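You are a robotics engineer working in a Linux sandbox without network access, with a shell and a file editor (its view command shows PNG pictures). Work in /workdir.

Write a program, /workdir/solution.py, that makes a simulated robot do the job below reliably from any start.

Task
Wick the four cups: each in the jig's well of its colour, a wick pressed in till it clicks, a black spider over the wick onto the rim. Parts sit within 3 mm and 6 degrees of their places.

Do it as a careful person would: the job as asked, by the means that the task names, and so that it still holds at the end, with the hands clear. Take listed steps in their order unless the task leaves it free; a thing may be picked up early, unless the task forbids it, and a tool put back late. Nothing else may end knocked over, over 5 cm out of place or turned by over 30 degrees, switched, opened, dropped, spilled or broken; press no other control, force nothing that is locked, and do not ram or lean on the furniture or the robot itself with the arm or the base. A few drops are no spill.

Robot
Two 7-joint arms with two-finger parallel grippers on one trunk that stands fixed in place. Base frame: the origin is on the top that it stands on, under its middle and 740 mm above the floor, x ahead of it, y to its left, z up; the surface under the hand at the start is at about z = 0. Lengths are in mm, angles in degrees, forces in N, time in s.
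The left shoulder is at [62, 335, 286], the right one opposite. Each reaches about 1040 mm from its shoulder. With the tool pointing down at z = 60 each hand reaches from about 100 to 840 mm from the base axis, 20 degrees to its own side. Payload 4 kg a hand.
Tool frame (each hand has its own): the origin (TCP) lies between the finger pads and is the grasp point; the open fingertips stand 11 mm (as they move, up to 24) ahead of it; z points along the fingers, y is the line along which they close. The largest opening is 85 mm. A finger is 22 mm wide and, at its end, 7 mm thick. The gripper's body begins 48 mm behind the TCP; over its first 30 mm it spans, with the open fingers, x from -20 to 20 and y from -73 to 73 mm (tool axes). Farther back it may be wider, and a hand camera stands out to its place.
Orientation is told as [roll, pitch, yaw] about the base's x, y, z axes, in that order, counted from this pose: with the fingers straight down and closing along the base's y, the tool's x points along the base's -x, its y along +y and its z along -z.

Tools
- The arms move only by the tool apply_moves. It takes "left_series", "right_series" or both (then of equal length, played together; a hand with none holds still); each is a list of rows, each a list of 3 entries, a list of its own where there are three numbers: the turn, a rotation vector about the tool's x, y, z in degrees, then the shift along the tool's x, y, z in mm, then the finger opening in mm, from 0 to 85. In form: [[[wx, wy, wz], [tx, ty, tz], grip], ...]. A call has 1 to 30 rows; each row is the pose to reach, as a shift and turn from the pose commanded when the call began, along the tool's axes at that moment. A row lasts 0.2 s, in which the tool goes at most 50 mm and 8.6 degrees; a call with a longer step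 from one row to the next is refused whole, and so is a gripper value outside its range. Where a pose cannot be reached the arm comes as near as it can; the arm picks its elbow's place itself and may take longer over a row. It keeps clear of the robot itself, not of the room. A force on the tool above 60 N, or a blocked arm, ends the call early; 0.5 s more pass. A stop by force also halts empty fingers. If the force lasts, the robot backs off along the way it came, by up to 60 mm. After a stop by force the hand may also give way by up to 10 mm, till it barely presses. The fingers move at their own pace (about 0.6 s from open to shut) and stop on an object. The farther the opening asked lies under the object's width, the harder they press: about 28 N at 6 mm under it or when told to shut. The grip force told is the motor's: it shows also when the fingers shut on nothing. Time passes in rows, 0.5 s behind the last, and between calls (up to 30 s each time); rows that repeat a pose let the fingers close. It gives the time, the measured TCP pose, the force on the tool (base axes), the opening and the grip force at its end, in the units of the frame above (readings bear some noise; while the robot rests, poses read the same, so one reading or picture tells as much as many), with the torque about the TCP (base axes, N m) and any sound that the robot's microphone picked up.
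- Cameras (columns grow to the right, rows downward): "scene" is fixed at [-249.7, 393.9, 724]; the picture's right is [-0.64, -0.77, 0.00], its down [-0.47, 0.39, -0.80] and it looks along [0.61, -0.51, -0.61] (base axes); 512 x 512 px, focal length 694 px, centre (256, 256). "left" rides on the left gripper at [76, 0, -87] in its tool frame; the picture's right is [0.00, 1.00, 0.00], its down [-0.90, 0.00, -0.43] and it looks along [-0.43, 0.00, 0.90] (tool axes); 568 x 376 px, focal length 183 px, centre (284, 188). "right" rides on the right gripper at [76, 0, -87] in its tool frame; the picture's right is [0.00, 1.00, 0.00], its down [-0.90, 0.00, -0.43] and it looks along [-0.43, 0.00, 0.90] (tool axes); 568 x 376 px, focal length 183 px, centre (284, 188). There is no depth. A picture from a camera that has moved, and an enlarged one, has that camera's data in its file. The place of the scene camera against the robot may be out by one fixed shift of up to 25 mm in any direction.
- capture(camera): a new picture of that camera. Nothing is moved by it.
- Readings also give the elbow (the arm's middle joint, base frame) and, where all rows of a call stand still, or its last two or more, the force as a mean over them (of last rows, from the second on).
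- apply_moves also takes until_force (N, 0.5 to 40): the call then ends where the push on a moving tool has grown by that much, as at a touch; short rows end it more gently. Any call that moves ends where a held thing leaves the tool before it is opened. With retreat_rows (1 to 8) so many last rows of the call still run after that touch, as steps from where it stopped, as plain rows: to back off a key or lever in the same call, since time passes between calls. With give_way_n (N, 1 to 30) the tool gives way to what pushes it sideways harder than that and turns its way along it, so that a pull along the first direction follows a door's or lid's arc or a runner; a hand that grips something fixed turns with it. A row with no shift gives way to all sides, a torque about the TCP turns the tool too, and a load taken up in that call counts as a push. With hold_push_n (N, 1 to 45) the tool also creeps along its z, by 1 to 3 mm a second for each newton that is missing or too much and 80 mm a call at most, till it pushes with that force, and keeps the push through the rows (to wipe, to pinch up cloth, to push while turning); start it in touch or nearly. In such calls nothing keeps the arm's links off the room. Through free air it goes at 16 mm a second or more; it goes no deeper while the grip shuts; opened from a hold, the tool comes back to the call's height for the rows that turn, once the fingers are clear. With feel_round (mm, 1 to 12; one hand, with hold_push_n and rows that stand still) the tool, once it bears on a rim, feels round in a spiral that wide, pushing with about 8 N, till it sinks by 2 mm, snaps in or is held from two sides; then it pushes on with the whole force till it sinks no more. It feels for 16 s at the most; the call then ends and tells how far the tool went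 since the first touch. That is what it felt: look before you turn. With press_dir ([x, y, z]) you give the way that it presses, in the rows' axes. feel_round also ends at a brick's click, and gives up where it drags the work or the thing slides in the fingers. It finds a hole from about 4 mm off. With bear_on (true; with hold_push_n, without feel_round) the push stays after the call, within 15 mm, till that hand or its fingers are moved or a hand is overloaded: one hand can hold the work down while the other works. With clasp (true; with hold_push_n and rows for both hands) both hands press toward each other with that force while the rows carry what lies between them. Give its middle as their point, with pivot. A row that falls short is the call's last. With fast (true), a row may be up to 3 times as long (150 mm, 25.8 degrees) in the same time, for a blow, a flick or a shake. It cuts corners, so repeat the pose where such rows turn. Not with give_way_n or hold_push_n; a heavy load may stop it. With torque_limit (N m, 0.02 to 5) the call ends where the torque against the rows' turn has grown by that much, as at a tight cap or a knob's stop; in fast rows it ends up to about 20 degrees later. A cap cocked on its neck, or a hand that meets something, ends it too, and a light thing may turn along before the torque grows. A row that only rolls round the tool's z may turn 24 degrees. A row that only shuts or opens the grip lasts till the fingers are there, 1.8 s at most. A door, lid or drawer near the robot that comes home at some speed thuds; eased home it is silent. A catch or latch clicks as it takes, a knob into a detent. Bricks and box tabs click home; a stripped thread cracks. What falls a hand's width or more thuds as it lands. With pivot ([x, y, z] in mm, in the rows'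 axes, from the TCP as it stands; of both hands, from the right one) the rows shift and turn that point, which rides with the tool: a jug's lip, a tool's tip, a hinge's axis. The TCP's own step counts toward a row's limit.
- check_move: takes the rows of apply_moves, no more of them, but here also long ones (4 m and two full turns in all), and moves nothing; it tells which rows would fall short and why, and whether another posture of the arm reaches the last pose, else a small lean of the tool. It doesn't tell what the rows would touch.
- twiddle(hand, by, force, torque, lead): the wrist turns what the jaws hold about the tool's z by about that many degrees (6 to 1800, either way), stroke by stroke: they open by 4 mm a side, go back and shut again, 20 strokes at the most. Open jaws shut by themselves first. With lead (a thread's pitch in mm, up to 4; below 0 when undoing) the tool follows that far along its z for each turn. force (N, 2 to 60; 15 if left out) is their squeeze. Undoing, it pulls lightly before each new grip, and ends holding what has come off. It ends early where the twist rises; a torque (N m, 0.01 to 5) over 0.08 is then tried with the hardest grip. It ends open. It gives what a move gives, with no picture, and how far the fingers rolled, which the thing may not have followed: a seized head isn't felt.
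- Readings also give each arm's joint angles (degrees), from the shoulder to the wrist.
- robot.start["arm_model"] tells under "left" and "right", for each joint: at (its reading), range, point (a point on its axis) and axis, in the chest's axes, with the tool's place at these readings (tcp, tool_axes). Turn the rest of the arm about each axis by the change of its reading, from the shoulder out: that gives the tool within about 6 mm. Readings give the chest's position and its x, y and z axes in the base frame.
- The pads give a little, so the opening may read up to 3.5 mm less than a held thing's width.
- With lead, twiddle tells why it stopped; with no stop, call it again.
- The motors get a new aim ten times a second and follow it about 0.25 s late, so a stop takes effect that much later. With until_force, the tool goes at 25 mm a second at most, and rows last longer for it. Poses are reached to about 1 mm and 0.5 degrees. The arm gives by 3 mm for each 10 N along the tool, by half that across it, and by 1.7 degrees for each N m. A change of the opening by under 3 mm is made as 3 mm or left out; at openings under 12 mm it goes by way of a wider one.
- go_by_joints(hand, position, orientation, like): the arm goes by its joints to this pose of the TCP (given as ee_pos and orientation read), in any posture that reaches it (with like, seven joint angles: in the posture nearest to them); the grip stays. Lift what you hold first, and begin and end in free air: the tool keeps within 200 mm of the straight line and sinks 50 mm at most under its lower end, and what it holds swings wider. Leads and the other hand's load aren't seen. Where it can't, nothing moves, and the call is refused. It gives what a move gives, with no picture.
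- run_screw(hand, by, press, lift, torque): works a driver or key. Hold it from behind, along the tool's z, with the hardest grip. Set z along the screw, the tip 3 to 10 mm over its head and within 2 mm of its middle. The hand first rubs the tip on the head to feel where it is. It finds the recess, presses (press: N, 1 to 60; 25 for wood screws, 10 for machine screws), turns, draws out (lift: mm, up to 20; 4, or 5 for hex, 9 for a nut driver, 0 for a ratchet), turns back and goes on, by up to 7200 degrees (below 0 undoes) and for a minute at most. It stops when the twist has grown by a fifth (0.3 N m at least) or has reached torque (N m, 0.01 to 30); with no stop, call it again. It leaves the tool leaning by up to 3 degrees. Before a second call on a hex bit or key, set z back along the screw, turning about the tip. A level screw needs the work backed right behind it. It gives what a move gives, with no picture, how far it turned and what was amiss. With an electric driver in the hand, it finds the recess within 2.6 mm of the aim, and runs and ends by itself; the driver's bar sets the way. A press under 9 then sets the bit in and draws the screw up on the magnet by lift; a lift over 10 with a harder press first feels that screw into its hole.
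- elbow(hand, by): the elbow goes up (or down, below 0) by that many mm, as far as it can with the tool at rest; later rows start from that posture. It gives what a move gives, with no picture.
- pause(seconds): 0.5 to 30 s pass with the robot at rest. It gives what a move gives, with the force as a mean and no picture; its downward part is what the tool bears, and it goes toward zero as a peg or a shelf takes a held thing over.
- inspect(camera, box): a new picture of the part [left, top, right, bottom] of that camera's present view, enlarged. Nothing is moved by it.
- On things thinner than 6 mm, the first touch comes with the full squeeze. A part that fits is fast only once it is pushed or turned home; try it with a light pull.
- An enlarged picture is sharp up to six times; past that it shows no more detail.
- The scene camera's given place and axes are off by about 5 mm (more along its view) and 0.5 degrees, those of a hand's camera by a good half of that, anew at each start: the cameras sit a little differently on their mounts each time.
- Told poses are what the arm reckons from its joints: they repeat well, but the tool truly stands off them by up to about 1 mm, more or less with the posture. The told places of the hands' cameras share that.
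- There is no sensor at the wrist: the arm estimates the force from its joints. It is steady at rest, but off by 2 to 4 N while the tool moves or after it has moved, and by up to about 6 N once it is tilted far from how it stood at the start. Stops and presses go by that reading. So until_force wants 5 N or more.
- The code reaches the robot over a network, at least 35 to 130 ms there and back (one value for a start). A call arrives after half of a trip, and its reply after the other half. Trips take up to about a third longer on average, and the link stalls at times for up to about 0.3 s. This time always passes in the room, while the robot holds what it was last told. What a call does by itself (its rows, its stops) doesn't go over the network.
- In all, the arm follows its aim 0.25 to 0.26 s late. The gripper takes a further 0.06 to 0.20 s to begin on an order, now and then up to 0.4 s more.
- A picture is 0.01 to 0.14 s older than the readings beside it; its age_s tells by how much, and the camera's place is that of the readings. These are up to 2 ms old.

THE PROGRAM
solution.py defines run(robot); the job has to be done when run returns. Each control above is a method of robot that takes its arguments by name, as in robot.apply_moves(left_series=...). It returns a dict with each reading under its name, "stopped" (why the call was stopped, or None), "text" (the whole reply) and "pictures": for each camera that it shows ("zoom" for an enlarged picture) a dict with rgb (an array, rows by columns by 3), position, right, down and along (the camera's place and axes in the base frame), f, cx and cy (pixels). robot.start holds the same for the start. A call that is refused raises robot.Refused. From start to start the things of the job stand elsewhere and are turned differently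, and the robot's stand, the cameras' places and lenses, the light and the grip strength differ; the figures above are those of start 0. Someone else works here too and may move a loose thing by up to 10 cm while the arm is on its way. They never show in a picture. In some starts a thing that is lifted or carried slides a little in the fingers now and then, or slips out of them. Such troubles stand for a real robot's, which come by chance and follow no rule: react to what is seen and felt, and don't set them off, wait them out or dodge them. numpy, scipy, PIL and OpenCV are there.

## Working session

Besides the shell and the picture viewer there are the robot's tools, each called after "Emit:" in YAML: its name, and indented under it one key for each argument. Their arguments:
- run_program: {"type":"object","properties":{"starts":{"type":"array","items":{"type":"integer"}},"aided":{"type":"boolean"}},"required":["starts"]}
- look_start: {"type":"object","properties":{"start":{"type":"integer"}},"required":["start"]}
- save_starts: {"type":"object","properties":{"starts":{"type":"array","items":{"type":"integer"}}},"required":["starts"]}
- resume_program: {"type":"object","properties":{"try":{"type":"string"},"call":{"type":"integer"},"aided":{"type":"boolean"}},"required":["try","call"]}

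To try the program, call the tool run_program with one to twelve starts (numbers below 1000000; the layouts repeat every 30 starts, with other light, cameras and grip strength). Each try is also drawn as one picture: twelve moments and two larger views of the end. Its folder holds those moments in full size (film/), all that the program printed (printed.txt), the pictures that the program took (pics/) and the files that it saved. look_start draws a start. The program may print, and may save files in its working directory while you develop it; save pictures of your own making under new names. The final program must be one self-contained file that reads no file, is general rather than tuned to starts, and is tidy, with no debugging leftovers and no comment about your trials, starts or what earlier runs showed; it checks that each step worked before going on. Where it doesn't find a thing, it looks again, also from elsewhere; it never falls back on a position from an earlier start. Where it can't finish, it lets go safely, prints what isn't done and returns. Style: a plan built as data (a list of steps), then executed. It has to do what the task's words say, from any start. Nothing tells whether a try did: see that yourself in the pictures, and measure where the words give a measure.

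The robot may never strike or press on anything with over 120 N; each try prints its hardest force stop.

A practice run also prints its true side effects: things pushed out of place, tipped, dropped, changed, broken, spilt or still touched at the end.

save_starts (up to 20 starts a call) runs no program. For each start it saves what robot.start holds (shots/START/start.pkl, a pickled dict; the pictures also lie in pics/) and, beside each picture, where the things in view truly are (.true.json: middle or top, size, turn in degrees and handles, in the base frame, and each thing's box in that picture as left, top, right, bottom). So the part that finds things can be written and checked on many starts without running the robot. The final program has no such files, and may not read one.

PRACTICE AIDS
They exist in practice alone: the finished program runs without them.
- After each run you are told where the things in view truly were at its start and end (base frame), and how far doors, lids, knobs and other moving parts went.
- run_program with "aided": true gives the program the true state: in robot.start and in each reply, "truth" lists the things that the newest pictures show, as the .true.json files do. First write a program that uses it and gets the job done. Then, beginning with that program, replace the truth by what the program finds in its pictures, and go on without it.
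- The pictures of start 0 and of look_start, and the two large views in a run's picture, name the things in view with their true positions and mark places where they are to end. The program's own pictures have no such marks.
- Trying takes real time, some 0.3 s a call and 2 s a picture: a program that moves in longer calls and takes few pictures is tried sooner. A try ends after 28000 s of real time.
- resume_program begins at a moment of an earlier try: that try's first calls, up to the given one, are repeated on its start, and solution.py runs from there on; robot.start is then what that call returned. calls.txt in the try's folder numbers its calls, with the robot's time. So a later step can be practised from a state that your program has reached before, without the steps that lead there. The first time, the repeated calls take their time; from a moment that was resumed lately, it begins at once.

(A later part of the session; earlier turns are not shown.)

```bash
cd /workdir && cut -c1-250 runs/039_start27/dev.log | grep -v "measure \|in hand\|aim_at" | head -70; grep DROP runs/014_start27/dev.log; echo; cut -c1-270 runs/040_start2/dev.log | head -50
```

```text
 207.7 p002 restored 014_start27:205
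 222.7 p014 search [304.  63.   0.] r150.0 [teal cup@[363.7 132.6  41.2] yaw73 lean67.8 s0.73, orange cup@[334.1 -33.9  25.5] yaw-111 lean89.8 s0.64, purple cup@[397.1 137.   -0.1] yaw-1 lean0.4 s0.55, pink cup@[287.4 163.5   4.6] yaw-88 lean0.5 s0.5
 243.7 p028 search [337. 125.  53.] r45.0 [teal cup@[364.1 133.   41.8] yaw43 lean68.4 s0.65, purple cup@[397.  136.5   0.4] yaw-153 lean0.2 s0.63, pink cup@[287.  163.6   8.6] yaw102 lean0.6 s0.49] cpu4
 260.5 p040 search [362. -44.  26.] r45.0 [orange cup@[334.2 -34.   25.3] yaw-110 lean90.0 s0.73] cpu4
 268.3 p042     SHORT left [390.7 -20.9 149.8  38.2   8.1] [ 40.5  24.1  27.8 111.6 -18.4  55.3 -19.8]
 282.1 p054 search [397. 137.  30.] r45.0 [purple cup@[397.2 136.4   0.5] yaw122 lean0.0 s0.66] cpu2
 301.5 p069 search [304.  63.   0.] r45.0 [] 
 313.1 p083 scan [362. -44.] [purple cup@[396.6 135.6   0.3] yaw0 lean0.0 s0.70, teal cup@[364.1 133.   41.8] yaw43 lean68.4 s0.65, orange cup@[334.2 -34.   25.3] yaw-110 lean90.0 s0.73] 
 313.1 p083 is_home False the cup for the orange well orange cup@[334.2 -34.   25.3] yaw-110 lean90.0 s0.73 seat [282.1 -86.4  14. ] yaw-0.0 
 313.1 p083 plan orange cup@[334.2 -34.   25.3] yaw-110 lean90.0 s0.73 -> left open66 tcp@[-3.4 -8.8 38.5] to [ 316.1 -296.5    8. ] yaw160.0 lean0 polar[607. -45.  47. -86. -58.] from polar[637. -43.  35.  24.  32.] roll0.00 
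 330.4 p098 take l[370.5 -46.6  34.9] w50.8 
 349.3 p108 lower above 1.1 F[ 0.3 -0.9  2.2] 
 365.1 p122 scan [ 316. -297.] [orange cup@[ 315.9 -296.8    9. ] yaw0 lean0.0 s0.87, purple cup@[396.6 135.6   0.3] yaw0 lean0.0 s0.70, teal cup@[364.1 133.   41.8] yaw43 lean68.4 s0.65] 
 392.8 p136 search [ 316. -297.   39.] r150.0 [] cpu4
 411.1 p148 search [ 316. -297.   39.] r45.0 [] cpu3
 420.4 p158 scan [ 316. -297.] [orange cup@[ 316.2 -296.8    8.9] yaw0 lean0.0 s0.87, purple cup@[396.6 135.6   0.3] yaw0 lean0.0 s0.70, teal cup@[364.1 133.   41.8] yaw43 lean68.4 s0.65] 
 420.4 p158 is_home False the cup for the orange well orange cup@[ 316.2 -296.8    8.9] yaw0 lean0.0 s0.87 seat [282.1 -86.4  14. ] yaw-0.0 
 420.4 p158 plan orange cup@[ 316.2 -296.8    8.9] yaw0 lean0.0 s0.87 -> right open66 tcp@[ 0.7  0.2 55.8] to [282.1 -86.4  14. ] yaw30.0 lean0 polar[354.  48.  70.  -3.   4.] from polar[279.   9.  65.   6.   4.] roll0.00 
 434.8 p171 take r[ 316.6 -296.2   63.4] w51.9 
 445.5 p180 lower above -0.2 F[ 1.9 -0.4  0.2] 
 449.0 p184 is_home True the cup for the orange well orange cup@[282.3 -85.3  14.2] yaw-0 lean0.1 s0.78 seat [282.7 -85.9  14. ] yaw-0.1 
 462.5 p199 scan [337. 126.] [purple cup@[397.2 136.2   1. ] yaw0 lean0.0 s0.80, pink cup@[287.3 163.3   8.9] yaw0 lean0.0 s0.60, teal cup@[364.1 133.   41.8] yaw43 lean68.4 s0.65] 
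 462.5 p199 is_home False the cup for the teal well teal cup@[364.1 133.   41.8] yaw43 lean68.4 s0.65 seat [282.9  -7.9  14. ] yaw-0.1 
 462.5 p199 plan teal cup@[364.1 133.   41.8] yaw43 lean68.4 s0.65 -> left open66 tcp@[ 12.4 -10.9  43.1] to [415.8  42.8   0. ] yaw-60.0 lean0 polar[626. -61.  43. -40.  52.] from polar[417. -60.  71.  63. -13.] roll-0.46 
 481.4 p216 take l[331.8 116.3  70.4] w51.3 
 496.4 p227 lower above 0.0 F[ 3.5 -0.2  2.7] 
 510.1 p243 scan [417.  43.] [teal cup@[416.3  41.2   0.6] yaw0 lean0.0 s0.85, purple cup@[397.1 136.1   0.1] yaw0 lean0.0 s0.68, pink cup@[287.3 163.3   8.9] yaw0 lean0.0 s0.60] 
 517.8 p256 scan [416.  41.] [teal cup@[416.4  41.1   0.6] yaw0 lean0.0 s0.84, purple cup@[397.3 136.    0.3] yaw0 lean0.0 s0.69, pink cup@[287.3 163.3   8.9] yaw0 lean0.0 s0.60] 
 517.8 p256 is_home False the cup for the teal well teal cup@[416.4  41.1   0.6] yaw0 lean0.0 s0.84 seat [282.9  -7.9  14. ] yaw-0.1 
 517.8 p256 plan teal cup@[416.4  41.1   0.6] yaw0 lean0.0 s0.84 -> left open66 tcp@[ 0.   0.  55.1] to [282.9  -7.9  14. ] yaw-15.1 lean0 polar[408. -57.  69.  -3.  -0.] from polar[460. -40.  56.  -5.  -0.] roll0.00 
 532.5 p269 take l[416.3  42.   55.2] w51.9 
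 544.5 p281 lower above -0.4 F[1.5 0.4 1.3] 
 547.9 p285 is_home True the cup for the teal well teal cup@[282.5  -8.4  14. ] yaw-0 lean0.3 s0.80 seat [282.2  -7.7  14. ] yaw-0.0 
 555.9 p295 scan [397. 136.] [purple cup@[397.3 136.1   0.6] yaw0 lean0.0 s0.81, pink cup@[287.3 163.3   8.8] yaw0 lean0.0 s0.70] 
 555.9 p295 is_home False the cup for the purple well purple cup@[397.3 136.1   0.6] yaw0 lean0.0 s0.81 seat [ 282.2 -163.7   14. ] yaw-0.0 
 555.9 p295 plan purple cup@[397.3 136.1   0.6] yaw0 lean0.0 s0.81 -> left open66 tcp@[ 0.   0.  55.1] to [ 282.2 -163.7   14. ] yaw-30.0 lean0 polar[545. -66.  69.   6.  -0.] from polar[390. -31.  56.   1.  -0.] roll0.00 
 573.6 p312 take l[396.8 137.   54.9] w51.9 
 589.1 p325 lower above -0.6 F[0.3 1.2 4.4] 
 593.2 p330 is_home True the cup for the purple well purple cup@[ 282.  -164.4   14.2] yaw0 lean0.2 s0.78 seat [ 282.1 -164.3   14. ] yaw0.0 
 601.0 p338 scan [287. 163.] [pink cup@[286.9 163.7   8.9] yaw0 lean0.0 s0.77] 
 601.0 p338 is_home False the cup for the pink well pink cup@[286.9 163.7   8.9] yaw0 lean0.0 s0.77 seat [282.   69.7  14. ] yaw0.0 
 601.0 p338 plan pink cup@[286.9 163.7   8.9] yaw0 lean0.0 s0.77 -> left open66 tcp@[ 0.7 -0.4 55.8] to [282.   69.7  14. ] yaw-15.0 lean0 polar[367. -50.  70.   5.   4.] from polar[305. -37.  65.   7.   4.] roll0.00 
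 614.3 p350 take l[287.5 163.4  64.5] w51.9 
 626.1 p362 lower above -0.0 F[1.7 1.6 2.4] 
 629.7 p366 is_home True the cup for the pink well pink cup@[282.   69.8  14. ] yaw0 lean0.3 s0.72 seat [282.1  70.2  14. ] yaw0.0 
 637.4 p371 is_home True the cup for the orange well orange cup@[282.3 -85.6  14.6] yaw0 lean0.1 s0.86 seat [282.2 -85.8  14. ] yaw0.0 
 639.7 p374 is_home True the cup for the teal well teal cup@[283.1  -7.5  14.7] yaw0 lean0.3 s0.85 seat [282.2  -7.8  14. ] yaw0.0 
 642.5 p377 is_home True the cup for the purple well purple cup@[ 282.8 -163.8   14.8] yaw0 lean0.1 s0.89 seat [ 282.2 -163.8   14. ] yaw0.0 
 648.1 p381 is_home True the cup for the pink well pink cup@[281.9  69.8  14.7] yaw0 lean0.4 s0.82 seat [282.1  70.2  14. ] yaw0.0 
 650.0 p383 recover l[259.2  98.4 172.7] w85.3 lost [] 
 652.5 p384 END cpu 36
 106.6 p096 DROP cup 3 of 10 [285.2 150.5  44. ]
 132.7 p125 DROP cup 6 of 30 [379.8 131.   30. ]
 166.6 p159 DROP cup 16 of 31 [332.  105.1  79.1]
 193.9 p188 DROP cup 13 of 24 [351.1 120.4  71.9]

 448.4 p002 restored 013_start2:399
 464.5 p014 search [285.  20.   0.] r150.0 [ wick@[233.6  31.9  11.4] yaw-143 lean94.8 s0.72,  wick@[327.4  36.7  11.2] yaw166 lean93.6 s0.68] cpu5
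 486.3 p029 search [258.  -7.   8.] r45.0 [ wick@[270.9 -11.2  11.4] yaw110 lean95.3 s0.69,  wick@[233.4  31.8  10.4] yaw-150 lean94.7 s0.65] cpu5
 506.1 p046 search [315.  -8.   8.] r45.0 [ wick@[233.7  31.7  11.1] yaw38 lean95.4 s0.71] cpu4
 525.0 p061 search [285.  20.   0.] r45.0 [] cpu3
 535.8 p067     SHORT right [371.1  70.1 203.6  67.8   8. ] [ 42.5  18.7 -34.4 109.2  20.1  60.6  51.3]
 545.2 p076 search [285.  20.   0.] r150.0 [ spider@[ 302.5 -150.3    9.4] yaw25 lean1.1 s0.71,  spider@[377.7  91.1  67.5] yaw-48 lean18.0 s0.47] cpu5
 567.2 p093 search [ 302. -150.   22.] r45.0 [ spider@[ 302.7 -150.6    9.3] yaw-95 lean0.2 s0.63] cpu4
 589.2 p107 search [379.  87.  79.] r45.0 [ spider@[377.1  90.4  67.7] yaw72 lean0.2 s0.66] cpu5
 606.1 p117     SHORT left [324.3 -61.7 142.5 -73.    7.9] [ 34.2  19.9 -33.3 122.7  25.4  46.5  50. ]
 612.8 p125 search [285.  20.   0.] r45.0 [] cpu4
 623.3 p133 scan [258.  -7.] [ wick@[270.9 -11.2  11.4] yaw110 lean95.3 s0.69,  wick@[233.7  31.7  11.1] yaw38 lean95.4 s0.71] 
 623.3 p133 plan  wick@[233.7  31.7  11.1] yaw38 lean95.4 s0.71 -> left open24 tcp@[-12.   12.7  31.8] to [ 421.1 -160.6    0. ] yaw80.0 lean0 polar[659. -78.  32. 112. -55.] from polar[581. -59.  25.   2.  40.] roll-0.00 
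 628.4 p137 measure  wick@[233.2  32.3  11.3] yaw38 lean95.9 s0.71 
 636.4 p145 measure  wick@[232.5  33.4  10.4] yaw37 lean95.1 s0.71 
 641.9 p151 take l[250.7   5.6  26.1] w3.1 
 647.5 p153     SHORT left [611.1 -67.3  71.5  47.3   0.4] [ 65.4  53.   -2.8  67.3   2.3  60.1 -48.3]
 650.4 p156     SHORT left [613.  -67.   71.6  46.2   0.4] [ 65.   53.3  -3.1  66.7   2.5  60.4 -47.3]
 651.1 p157     SHORT left [612.5 -67.   71.9  46.2   0.4] [ 65.1  53.3  -3.1  66.7   2.5  60.4 -47.3]
 651.1 p157 lower above 30.6 F[ 0.   0.6 -0.6] 
 654.1 p160     SHORT left [612.5 -67.  135.7  46.2   0.4] [ 65.1  49.   -3.2  62.9   2.3  68.5 -47.2]
 654.1 p160 recover l[ 299.1 -228.1  135.7] w24.1 lost [('wick', array([ 320.3, -235.8,   64.7]))] 
 655.5 p161     SHORT left [612.4 -67.  135.6  46.2   0.4] [ 65.1  49.   -3.2  62.9   2.3  68.5 -47.2]
 656.2 p162     SHORT left [612.4 -67.  135.6  46.2   0.4] [ 65.1  49.   -3.2  62.9   2.3  68.5 -47.2]
 656.2 p162 scan [ 320. -236.] [ wick@[270.9 -11.2  11.4] yaw110 lean95.3 s0.69] 
 657.1 p163     SHORT left [612.4 -67.  135.6  46.2   0.4] [ 65.1  49.   -3.2  62.9   2.3  68.5 -47.2]
 657.9 p164     SHORT left [612.5 -67.  135.6  46.2   0.4] [ 65.1  49.   -3.2  62.9   2.3  68.5 -47.2]
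 658.7 p165     SHORT left [612.4 -67.  135.6  46.2   0.4] [ 65.1  49.   -3.2  62.9   2.3  68.5 -47.2]
 659.5 p166     SHORT left [612.4 -67.  135.6  46.2   0.4] [ 65.1  49.   -3.2  62.9   2.3  68.5 -47.2]
 660.4 p167     SHORT left [612.5 -67.  135.6  46.2   0.4] [ 65.1  49.   -3.2  62.9   2.3  68.5 -47.2]
 661.2 p168     SHORT left [612.4 -67.  135.6  46.2   0.4] [ 65.1  49.   -3.2  62.9   2.3  68.5 -47.2]
 662.0 p169     SHORT left [612.4 -67.  135.6  46.2   0.4] [ 65.1  49.   -3.2  62.9   2.3  68.5 -47.2]
 662.8 p170     SHORT left [612.4 -67.  135.6  46.2   0.4] [ 65.1  49.   -3.2  62.9   2.3  68.5 -47.2]
 662.8 p170 search [ 320. -236.   65.] r150.0 [] 
 663.6 p171     SHORT left [612.4 -67.  135.6  46.2   0.4] [ 65.1  49.   -3.2  62.9   2.3  68.5 -47.2]
 664.4 p172     SHORT left [612.5 -67.  135.6  46.2   0.4] [ 65.1  49.   -3.2  62.9   2.3  68.5 -47.2]
 665.2 p173     SHORT left [612.4 -67.  135.6  46.2   0.4] [ 65.1  49.   -3.2  62.9   2.3  68.5 -47.2]
 666.0 p174     SHORT left [612.4 -67.  135.6  46.2   0.4] [ 65.1  49.   -3.2  62.9   2.3  68.5 -47.2]
 666.9 p175     SHORT left [612.5 -67.  135.6  46.1   0.4] [ 65.1  49.   -3.2  62.9   2.3  68.5 -47.2]
 667.7 p176     SHORT left [612.4 -67.  135.6  46.2   0.4] [ 65.1  49.   -3.2  62.9   2.3  68.5 -47.2]
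 668.5 p177     SHORT left [612.5 -67.  135.6  46.2   0.4] [ 65.1  49.   -3.2  62.9   2.3  68.5 -47.2]
 669.3 p178     SHORT left [612.4 -67.  135.6  46.2   0.4] [ 65.1  49.   -3.2  62.9   2.3  68.5 -47.2]
 669.3 p178 search [ 320. -236.   65.] r45.0 [] 
 670.1 p179     SHORT left [612.4 -67.  135.6  46.2   0.4] [ 65.1  49.   -3.2  62.9   2.3  68.5 -47.2]
 670.9 p180     SHORT left [612.4 -67.  135.6  46.2   0.4] [ 65.1  49.   -3.2  62.9   2.3  68.5 -47.2]
 670.9 p180 scan [313.   8.] [ wick@[270.9 -11.2  11.4] yaw110 lean95.3 s0.69] 
 670.9 p180 plan  wick@[270.9 -11.2  11.4] yaw110 lean95.3 s0.69 -> right open24 tcp@[12.5 14.4 45.7] to [150. 258.   0.] yaw-60.0 lean0 polar[657.  55.  46. 114. -63.] from polar[574.  46.  26. -21.  32.] roll0.00 cpu6
 678.6 p181     SHORT left [612.5 -67.  135.6  46.2   0.4] [ 65.1  49.   -3.2  62.9   2.3  68.5 -47.2]
 678.6 p181   ! take the left hand: out of reach
 680.4 p183     SHORT left [612.5 -67.  135.6  46.2   0.4] [ 65.1  49.   -3.2  62.9   2.3  68.5 -47.2]
```

```bash
cd /workdir; ls; ls dev dev/src; wc -l dev/src/*.py; cat dev/build.sh; cat dev/src/10_head.py dev/src/20_motion.py
```

```text
__pycache__
dev
pics
runs
shots
solution.py
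start0
dev:
a.png
aided.py
base.py
build.sh
debug.py
drop.py
ed.py
found_cup.pkl
found_spider.pkl
found_wick.pkl
h1.py
h2.py
h3.py
h4.py
h5.py
layouts.py
m.png
mont.py
mounts.pkl
mv.py
old_job.py
old_motion.py
pl.py
pl2.py
plan.png
plan.py
rec.py
replay.py
restore.py
scenes.png
snap.py
src
src_v1
t1.py
t2.py
t3.py
t4.py
t5.py
t6.py
t7.py
t8.py
t9.py
t_drop.py
t_ins.py
t_rest.py
t_round.py
t_views.py
tab.py
util.py
v.py

dev/src:
10_head.py
20_motion.py
30_vision.py
35_things.py
40_poses.py
45_table.py
50_job.py
  130 dev/src/10_head.py
  246 dev/src/20_motion.py
  410 dev/src/30_vision.py
  273 dev/src/35_things.py
  111 dev/src/40_poses.py
  120 dev/src/45_table.py
  454 dev/src/50_job.py
 1744 total
#!/bin/sh
# usage: build.sh [extra dev files]; with no argument the clean program
cd /workdir && cat dev/src/*.py "$@" > solution.py && python3 -m py_compile solution.py && wc -l solution.py
"""Wick four candle cups: cups into their wells, wicks clicked in, spiders onto the rims.

Lengths are in mm, angles in degrees, forces in N; places are in the robot's base frame.
A tool attitude is told as a heading (the way its camera side faces) and a tilt (about the
line along which the fingers close, the camera side going down).
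"""
from dataclasses import dataclass, field, replace
from functools import lru_cache
from itertools import permutations, product

import cv2
import numpy as np
from scipy import ndimage, optimize
from scipy.spatial.transform import Rotation

# The jig, in its own frame: x along the row of wells, y away from the labels.
JIG_HALF = (162.0, 52.0)
JIG_TOP = 32.0
WELL_X = (-117.0, -39.0, 39.0, 117.0)
WELL_Y = 8.0
WELL_FLOOR = 14.0
LABEL_Y = -38.0
LABEL_HALF = (22.0, 9.0)

# The parts; heights count from a part's foot.
BOARD_TOP = 8.0
BOARD_HALVES = ((90.0, 90.0), (110.0, 100.0))
CUP_RADIUS, CUP_HEIGHT = 26.0, 60.0
WICK_RADIUS, WICK_HEIGHT = 10.0, 92.0
SPIDER_RADIUS, SPIDER_HEIGHT = 30.0, 25.0
RIM = WELL_FLOOR + CUP_HEIGHT
WICK_SEAT = 19.0
SPIDER_SEAT = RIM - 7.0

# The leaflet leans back on its stand.
LEAFLET_HALF, LEAFLET_TOP, LEAFLET_LEAN = 210.0, 265.0, 0.5

# The work takes up the boards and at least this area; farther from it than the margins there may be walls.
LEAST_WORK_AREA = np.array([[150.0, -335.0, 0.0], [395.0, 335.0, 0.0]])
MARGIN_AHEAD, MARGIN_ASIDE = 255.0, 215.0

# The robot.
UPPER_ARM, FOREARM, WRIST = 420.8, 314.5, 309.5
SHOULDER = {"left": np.array([62.0, 335.0, 286.0]), "right": np.array([62.0, -335.0, 286.0])}
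FINGERS_DOWN = np.diag([-1.0, 1.0, -1.0])
UP = np.array([0.0, 0.0, 1.0])

# Heights: of a parked hand, of empty fingers on their way, and of a carried part's foot.
HIGH, FREE_AIR, CARRY_HEIGHT = 330.0, 130.0, 30.0


class Setback(Exception):
    """A step did not work out; it may be tried anew."""


def wrap(angle, period=360.0):
    return (angle + period / 2) % period - period / 2


def along(angle):
    """Level unit vector(s) of a heading."""
    angle = np.radians(angle)
    return np.stack([np.cos(angle), np.sin(angle), np.zeros_like(angle)], -1)


def bearing(vector):
    return float(np.degrees(np.arctan2(vector[1], vector[0])))


def turn(rotvec):
    return Rotation.from_rotvec(rotvec, degrees=True).as_matrix()


def spin(angle):
    return turn([0.0, 0.0, angle])


def attitude(heading, tilt=0.0):
    return spin(heading - 180.0) @ turn([0.0, -tilt, 0.0]) @ FINGERS_DOWN


def angle_between(a, b):
    """Of two unit vectors."""
    return float(np.degrees(np.arccos(np.clip(a @ b, -1.0, 1.0))))


def apart(a, b):
    """Level distance between two places."""
    return float(np.hypot(a[0] - b[0], a[1] - b[1]))


@dataclass
class Pose:
    """A place and axes (the columns of R)."""
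    p: np.ndarray
    R: np.ndarray = field(default_factory=lambda: np.eye(3))

    def __matmul__(self, other):
        return Pose(self.p + self.R @ other.p, self.R @ other.R)

    def inverse(self):
        return Pose(-self.R.T @ self.p, self.R.T)

    def points(self, local):
        return np.asarray(local, float) @ self.R.T + self.p

    def shifted(self, by):
        return Pose(self.p + by, self.R)

    def at_height(self, z):
        return Pose(np.array([self.p[0], self.p[1], z]), self.R)

    def offset_to(self, other):
        """Turn and shift, along this pose's axes, that lead to the other pose."""
        return (Rotation.from_matrix(self.R.T @ other.R).as_rotvec(degrees=True),
                self.R.T @ (other.p - self.p))

    @property
    def yaw(self):
        return bearing(self.R[:, 0])

    @property
    def lean(self):
        return angle_between(self.R[:, 2], UP)


def upright(x, y, z, yaw=0.0):
    return Pose(np.array([x, y, z], float), spin(yaw))


# ---------------------------------------------------------------- reach and clearance

def fingertip(opening):
    """How far the fingertips stand ahead of the TCP."""
    return min(24.0, np.sqrt(57.15 ** 2 - (opening / 2 - 4.9) ** 2) - 32.0)


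def to_wrist(side, pose):
    return pose.p - WRIST * pose.R[:, 2] - SHOULDER[side]


def least_height(side, pose):
    """How high the tool has to be for the wrist to keep its distance from the shoulder."""
    x, y, z = to_wrist(side, pose)
    lack = 264.0 ** 2 - x ** 2 - y ** 2
    return pose.p[2] - z + np.sqrt(lack) if lack > 0 else -np.inf


def strain(side, pose):
    """How awkward a pose is for an arm with its elbow up; infinite if it is out of reach."""
    span = to_wrist(side, pose)
    reach, radius = np.linalg.norm(span), np.hypot(span[0], span[1])
    if np.hypot(radius, max(span[2], 0.0)) < 258.0 or reach > 715.0:
        return np.inf
    ahead = span / reach
    across = np.cross(UP, ahead)
    across /= np.linalg.norm(across)
    part = (reach ** 2 + UPPER_ARM ** 2 - FOREARM ** 2) / (2 * reach)
    elbow = part * ahead + np.sqrt(UPPER_ARM ** 2 - part ** 2) * np.cross(ahead, across)
    hinge = np.cross((span - elbow) / FOREARM, pose.R[:, 2])
    bend = np.degrees(np.arctan2(np.linalg.norm(hinge), (span - elbow) @ pose.R[:, 2] / FOREARM))
    twist = np.degrees(np.arctan2(np.linalg.norm(np.cross(across, hinge)), across @ hinge))
    roll = np.degrees(np.arctan2(hinge @ pose.R[:, 0], -hinge @ pose.R[:, 1]))
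    if not 12.0 < bend < 110.0 or twist > 100.0 or abs(roll) > 135.0:
        return np.inf
    excesses = (270.0 - reach, 0.3 * (reach - 670.0), 0.2 * (200.0 - radius), 22.0 - bend, bend - 100.0)
    return sum(max(0.0, excess) for excess in excesses) + (twist / 30.0) ** 2 + (roll / 50.0) ** 2


def block(x, y, z, step=8.0):
    """Points that fill a box given by its three ranges."""
    axes = [np.linspace(lo, hi, int(np.ceil((hi - lo) / step)) + 1) for lo, hi in (x, y, z)]
    return np.stack(np.meshgrid(*axes), -1).reshape(-1, 3)


def disc(radius):
    return cv2.getStructuringElement(cv2.MORPH_ELLIPSE, (2 * int(radius) + 1,) * 2)


@lru_cache(maxsize=None)
def hand_points(opening):
    """Points in the tool frame that outline the fingers, the gripper, its camera and the wrist."""
    tip, inner = fingertip(opening), opening / 2
    finger = np.vstack([block((-11, 11), (inner, inner + 7), (tip - 8, tip)),
                        block((-8, 8), (inner + 7, inner + 14), (tip - 38, tip - 10)),
                        block((-14, 14), (inner + 10, inner + 31), (tip - 70, tip - 45), 10)])
    return np.vstack([finger, finger * [1, -1, 1],
                      block((-20, 20), (-62, 62), (-78, -48), 14),
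                      block((58, 94), (-16, 16), (-105, -69), 12),
                      block((-45, 85), (-48, 48), (-190, -130), 33),
                      block((-40, 40), (-40, 40), (-350, -230), 40)])


class Room:
    """A map of how high things stand on the table, drawn from convex solids and the floors of hollows."""
    CELL, CORNER, SIZE = 2.0, np.array([-200.0, -1000.0]), np.array([600, 1000])

    def __init__(self, solids, hollows=()):
        self.maps = {0: np.zeros(self.SIZE[::-1], np.float32)}
        for solid in sorted(solids, key=lambda solid: solid[:, 2].max()) + list(hollows):
            cv2.fillConvexPoly(self.maps[0], cv2.convexHull(self.cells(solid)), float(solid[:, 2].max()))

    def cells(self, points):
        return np.clip(np.rint((points[..., :2] - self.CORNER) / self.CELL), 0, self.SIZE - 1).astype(np.int32)

    def ground(self, points, margin=0):
        """The height of the highest thing within a margin of each point; for a margin below 0, of the lowest."""
        if margin not in self.maps:
            spread = cv2.dilate if margin > 0 else cv2.erode
            self.maps[margin] = spread(self.maps[0], disc(abs(margin) / self.CELL))
        cells = self.cells(points)
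        return self.maps[margin][cells[..., 1], cells[..., 0]]

    def rise(self, points, margin, level=0.0):
        """How far the points must go up to clear, by a margin, all that stands above a level."""
        ground = self.ground(points, margin)
        return float(np.max(np.where(ground > level, ground + margin, -np.inf) - points[:, 2]))


# ---------------------------------------------------------------- moving

def subdivide(path, step, angle_step=7.5):
    """Poses along path(0..1), close enough together to be rows of a move."""
    for count in range(1, 400):
        poses = [path(k / count) for k in range(count + 1)]
        steps = [a.offset_to(b) for a, b in zip(poses, poses[1:])]
        if all(np.linalg.norm(w) <= angle_step and np.linalg.norm(t) <= step for w, t in steps):
            break
    return poses[1:]


def line(start, end, step=40.0):
    w, _ = start.offset_to(end)
    return subdivide(lambda s: Pose(start.p + s * (end.p - start.p), start.R @ turn(s * w)), step)


class Arm:
    """One arm: its readings, the pose it was last told, and its ways of moving."""

    def __init__(self, robot, side):
        self.robot, self.side = robot, side
        self.heard = []
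        self.note(robot.start)
        self.aim = self.pose
        self.parking = Pose(np.array([330.0, SHOULDER[side][1], HIGH]), attitude(0.0))
        self.opening = 85.0     # as last told
        self.holds = None       # a part, with its pose in the tool frame
        self.release = 85.0     # the opening that lets go of it
        self.camera = Camera(self)

    @property
    def grips(self):
        """Whether the fingers are closed on the part that they should hold."""
        return self.holds is not None and self.holds.kind.squeeze + 1.5 < self.width < self.holds.kind.width + 3.0

    @property
    def load(self):
        """The held part, with its pose in the base frame."""
        return replace(self.holds, pose=self.pose @ self.holds.pose)

    def note(self, reply):
        def read(name):
            return np.array(reply[f"{self.side}_{name}"], float)
        R = Rotation.from_euler("xyz", read("orientation"), degrees=True).as_matrix()
        self.pose = Pose(read("ee_pos"), R @ FINGERS_DOWN)
        self.force, self.joints, self.elbow = read("force"), read("joint angles"), read("elbow")
        self.width = float(read("width"))
        self.stopped = reply["stopped"]
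        if reply.get("heard"):
            self.heard.append(str(reply["heard"]))

    def follow(self, poses, **options):
        """Pass through the poses; tells whether the last one was reached."""
        for first in range(0, len(poses), 30):
            part = poses[first:first + 30]
            rows = [[w.tolist(), t.tolist(), self.opening]
                    for w, t in (self.aim.offset_to(pose) for pose in part)]
            reply = self.robot.apply_moves(**{f"{self.side}_series": rows}, **options)
            self.note(reply)
            self.aim = part[-1]
            fell_short = any("out of reach" in key for key in reply)
            if self.stopped or fell_short:
                self.aim = self.pose
                return False
        return True

    def pass_through(self, poses):
        if not self.follow(poses):
            raise Setback(f"the {self.side} hand: {self.stopped or 'out of reach'}")

    def go(self, pose, step=35.0):
        """Go straight to a pose through free air."""
        if max(np.linalg.norm(part) for part in self.aim.offset_to(pose)) > 0.05:
            self.pass_through(line(self.aim, pose, step))

    def rest(self):
        self.note(self.robot.pause(seconds=0.5))

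    def settle(self, pose):
        """Go to a pose and take out the error that the readings show."""
        self.go(pose, step=20.0)
        for _ in range(2):
            self.rest()
            error = pose.p - self.pose.p
            if np.linalg.norm(error) < 0.4:
                break
            self.go(self.aim.shifted(error))

    def feel(self, shift, force=7.0):
        """Move slowly by a shift until the hand meets something; tells whether it ended early."""
        return not self.follow(line(self.aim, self.aim.shifted(shift), 5.0), until_force=force)

    def grip(self, opening):
        self.opening = float(opening)
        self.follow([self.aim])

    def outward(self, place):
        return bearing(np.asarray(place) - SHOULDER[self.side])

    def polar(self, pose):
        """The wrist's distance and bearing from the shoulder, and the tool's height and attitude."""
        span = to_wrist(self.side, pose)
        heading = bearing(pose.R[:, 1]) + 90.0
        tilt = np.degrees(np.arctan2(-pose.R[2, 0], -pose.R[2, 2]))
        return np.array([np.hypot(span[0], span[1]), bearing(span), pose.p[2],
                         wrap(heading - bearing(span)), tilt])

    def arc(self, start, end, step=35.0):
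        """A way round the shoulder on which the wrist never rolls through its limit."""
        a, b = self.polar(start), self.polar(end)
        roll = self.joints[6] * (1.0 if self.side == "left" else -1.0)
        if abs(a[3]) > 120.0 and abs(roll) > 100.0 and a[3] * roll > 0:
            a[3] -= 360.0 * np.sign(a[3])

        def plain(q):
            R = attitude(q[1] + q[3], q[4])
            return Pose(SHOULDER[self.side] + q[0] * along(q[1]) + WRIST * R[:, 2], R).at_height(q[2])
        rests = [plain(a).offset_to(start), plain(b).offset_to(end)]

        def path(s):
            w, t = ((1 - s) * u + s * v for u, v in zip(*rests))
            return plain(a + s * (b - a)) @ Pose(t, turn(w))
        return subdivide(path, step)

    def manages(self, start, end):
        """Whether the way from one pose to another lies within reach."""
        way = self.arc(start.shifted(UP * 50.0), end.shifted(UP * 50.0), 60.0)
        return all(strain(self.side, pose.at_height(max(pose.p[2], least_height(self.side, pose)))) < np.inf
                   for pose in way)

    def travel(self, goal, room):
        """Go to a pose over whatever stands in the way; a held part is carried slowly and low."""
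        points, floor, step = hand_points(self.opening), FREE_AIR, 35.0
        if self.holds:
            points, floor, step = np.vstack([points, self.holds.corners]), CARRY_HEIGHT, 16.0

        def height(pose):
            placed = pose.points(points)
            rise = max(room.rise(placed, 12), floor - placed[:, 2].min())
            return max(pose.p[2] + rise, least_height(self.side, pose), min(self.aim.p[2], goal.p[2]))
        way = [self.aim] + self.arc(self.aim, goal, step)
        needed = np.array([height(pose) for pose in way])
        needed[[0, -1]] = np.maximum(needed[[0, -1]], [self.aim.p[2], goal.p[2]])
        rows_apart = np.abs(np.subtract.outer(np.arange(len(way)), np.arange(len(way))))
        heights = np.max(needed - 0.8 * step * np.maximum(rows_apart - 1, 0), axis=1)
        way = [pose.at_height(z) for pose, z in zip(way, heights)]
        self.go(way[0], step)
        self.pass_through(way[1:])
        self.keep_elbow_up()
        self.go(goal, step)

    def keep_elbow_up(self):
        aside = np.cross(along(bearing(to_wrist(self.side, self.pose))), self.elbow - SHOULDER[self.side])[2]
        if abs(aside) > 110.0:
            self.note(self.robot.elbow(hand=self.side, by=120.0))
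            self.aim = self.pose
```

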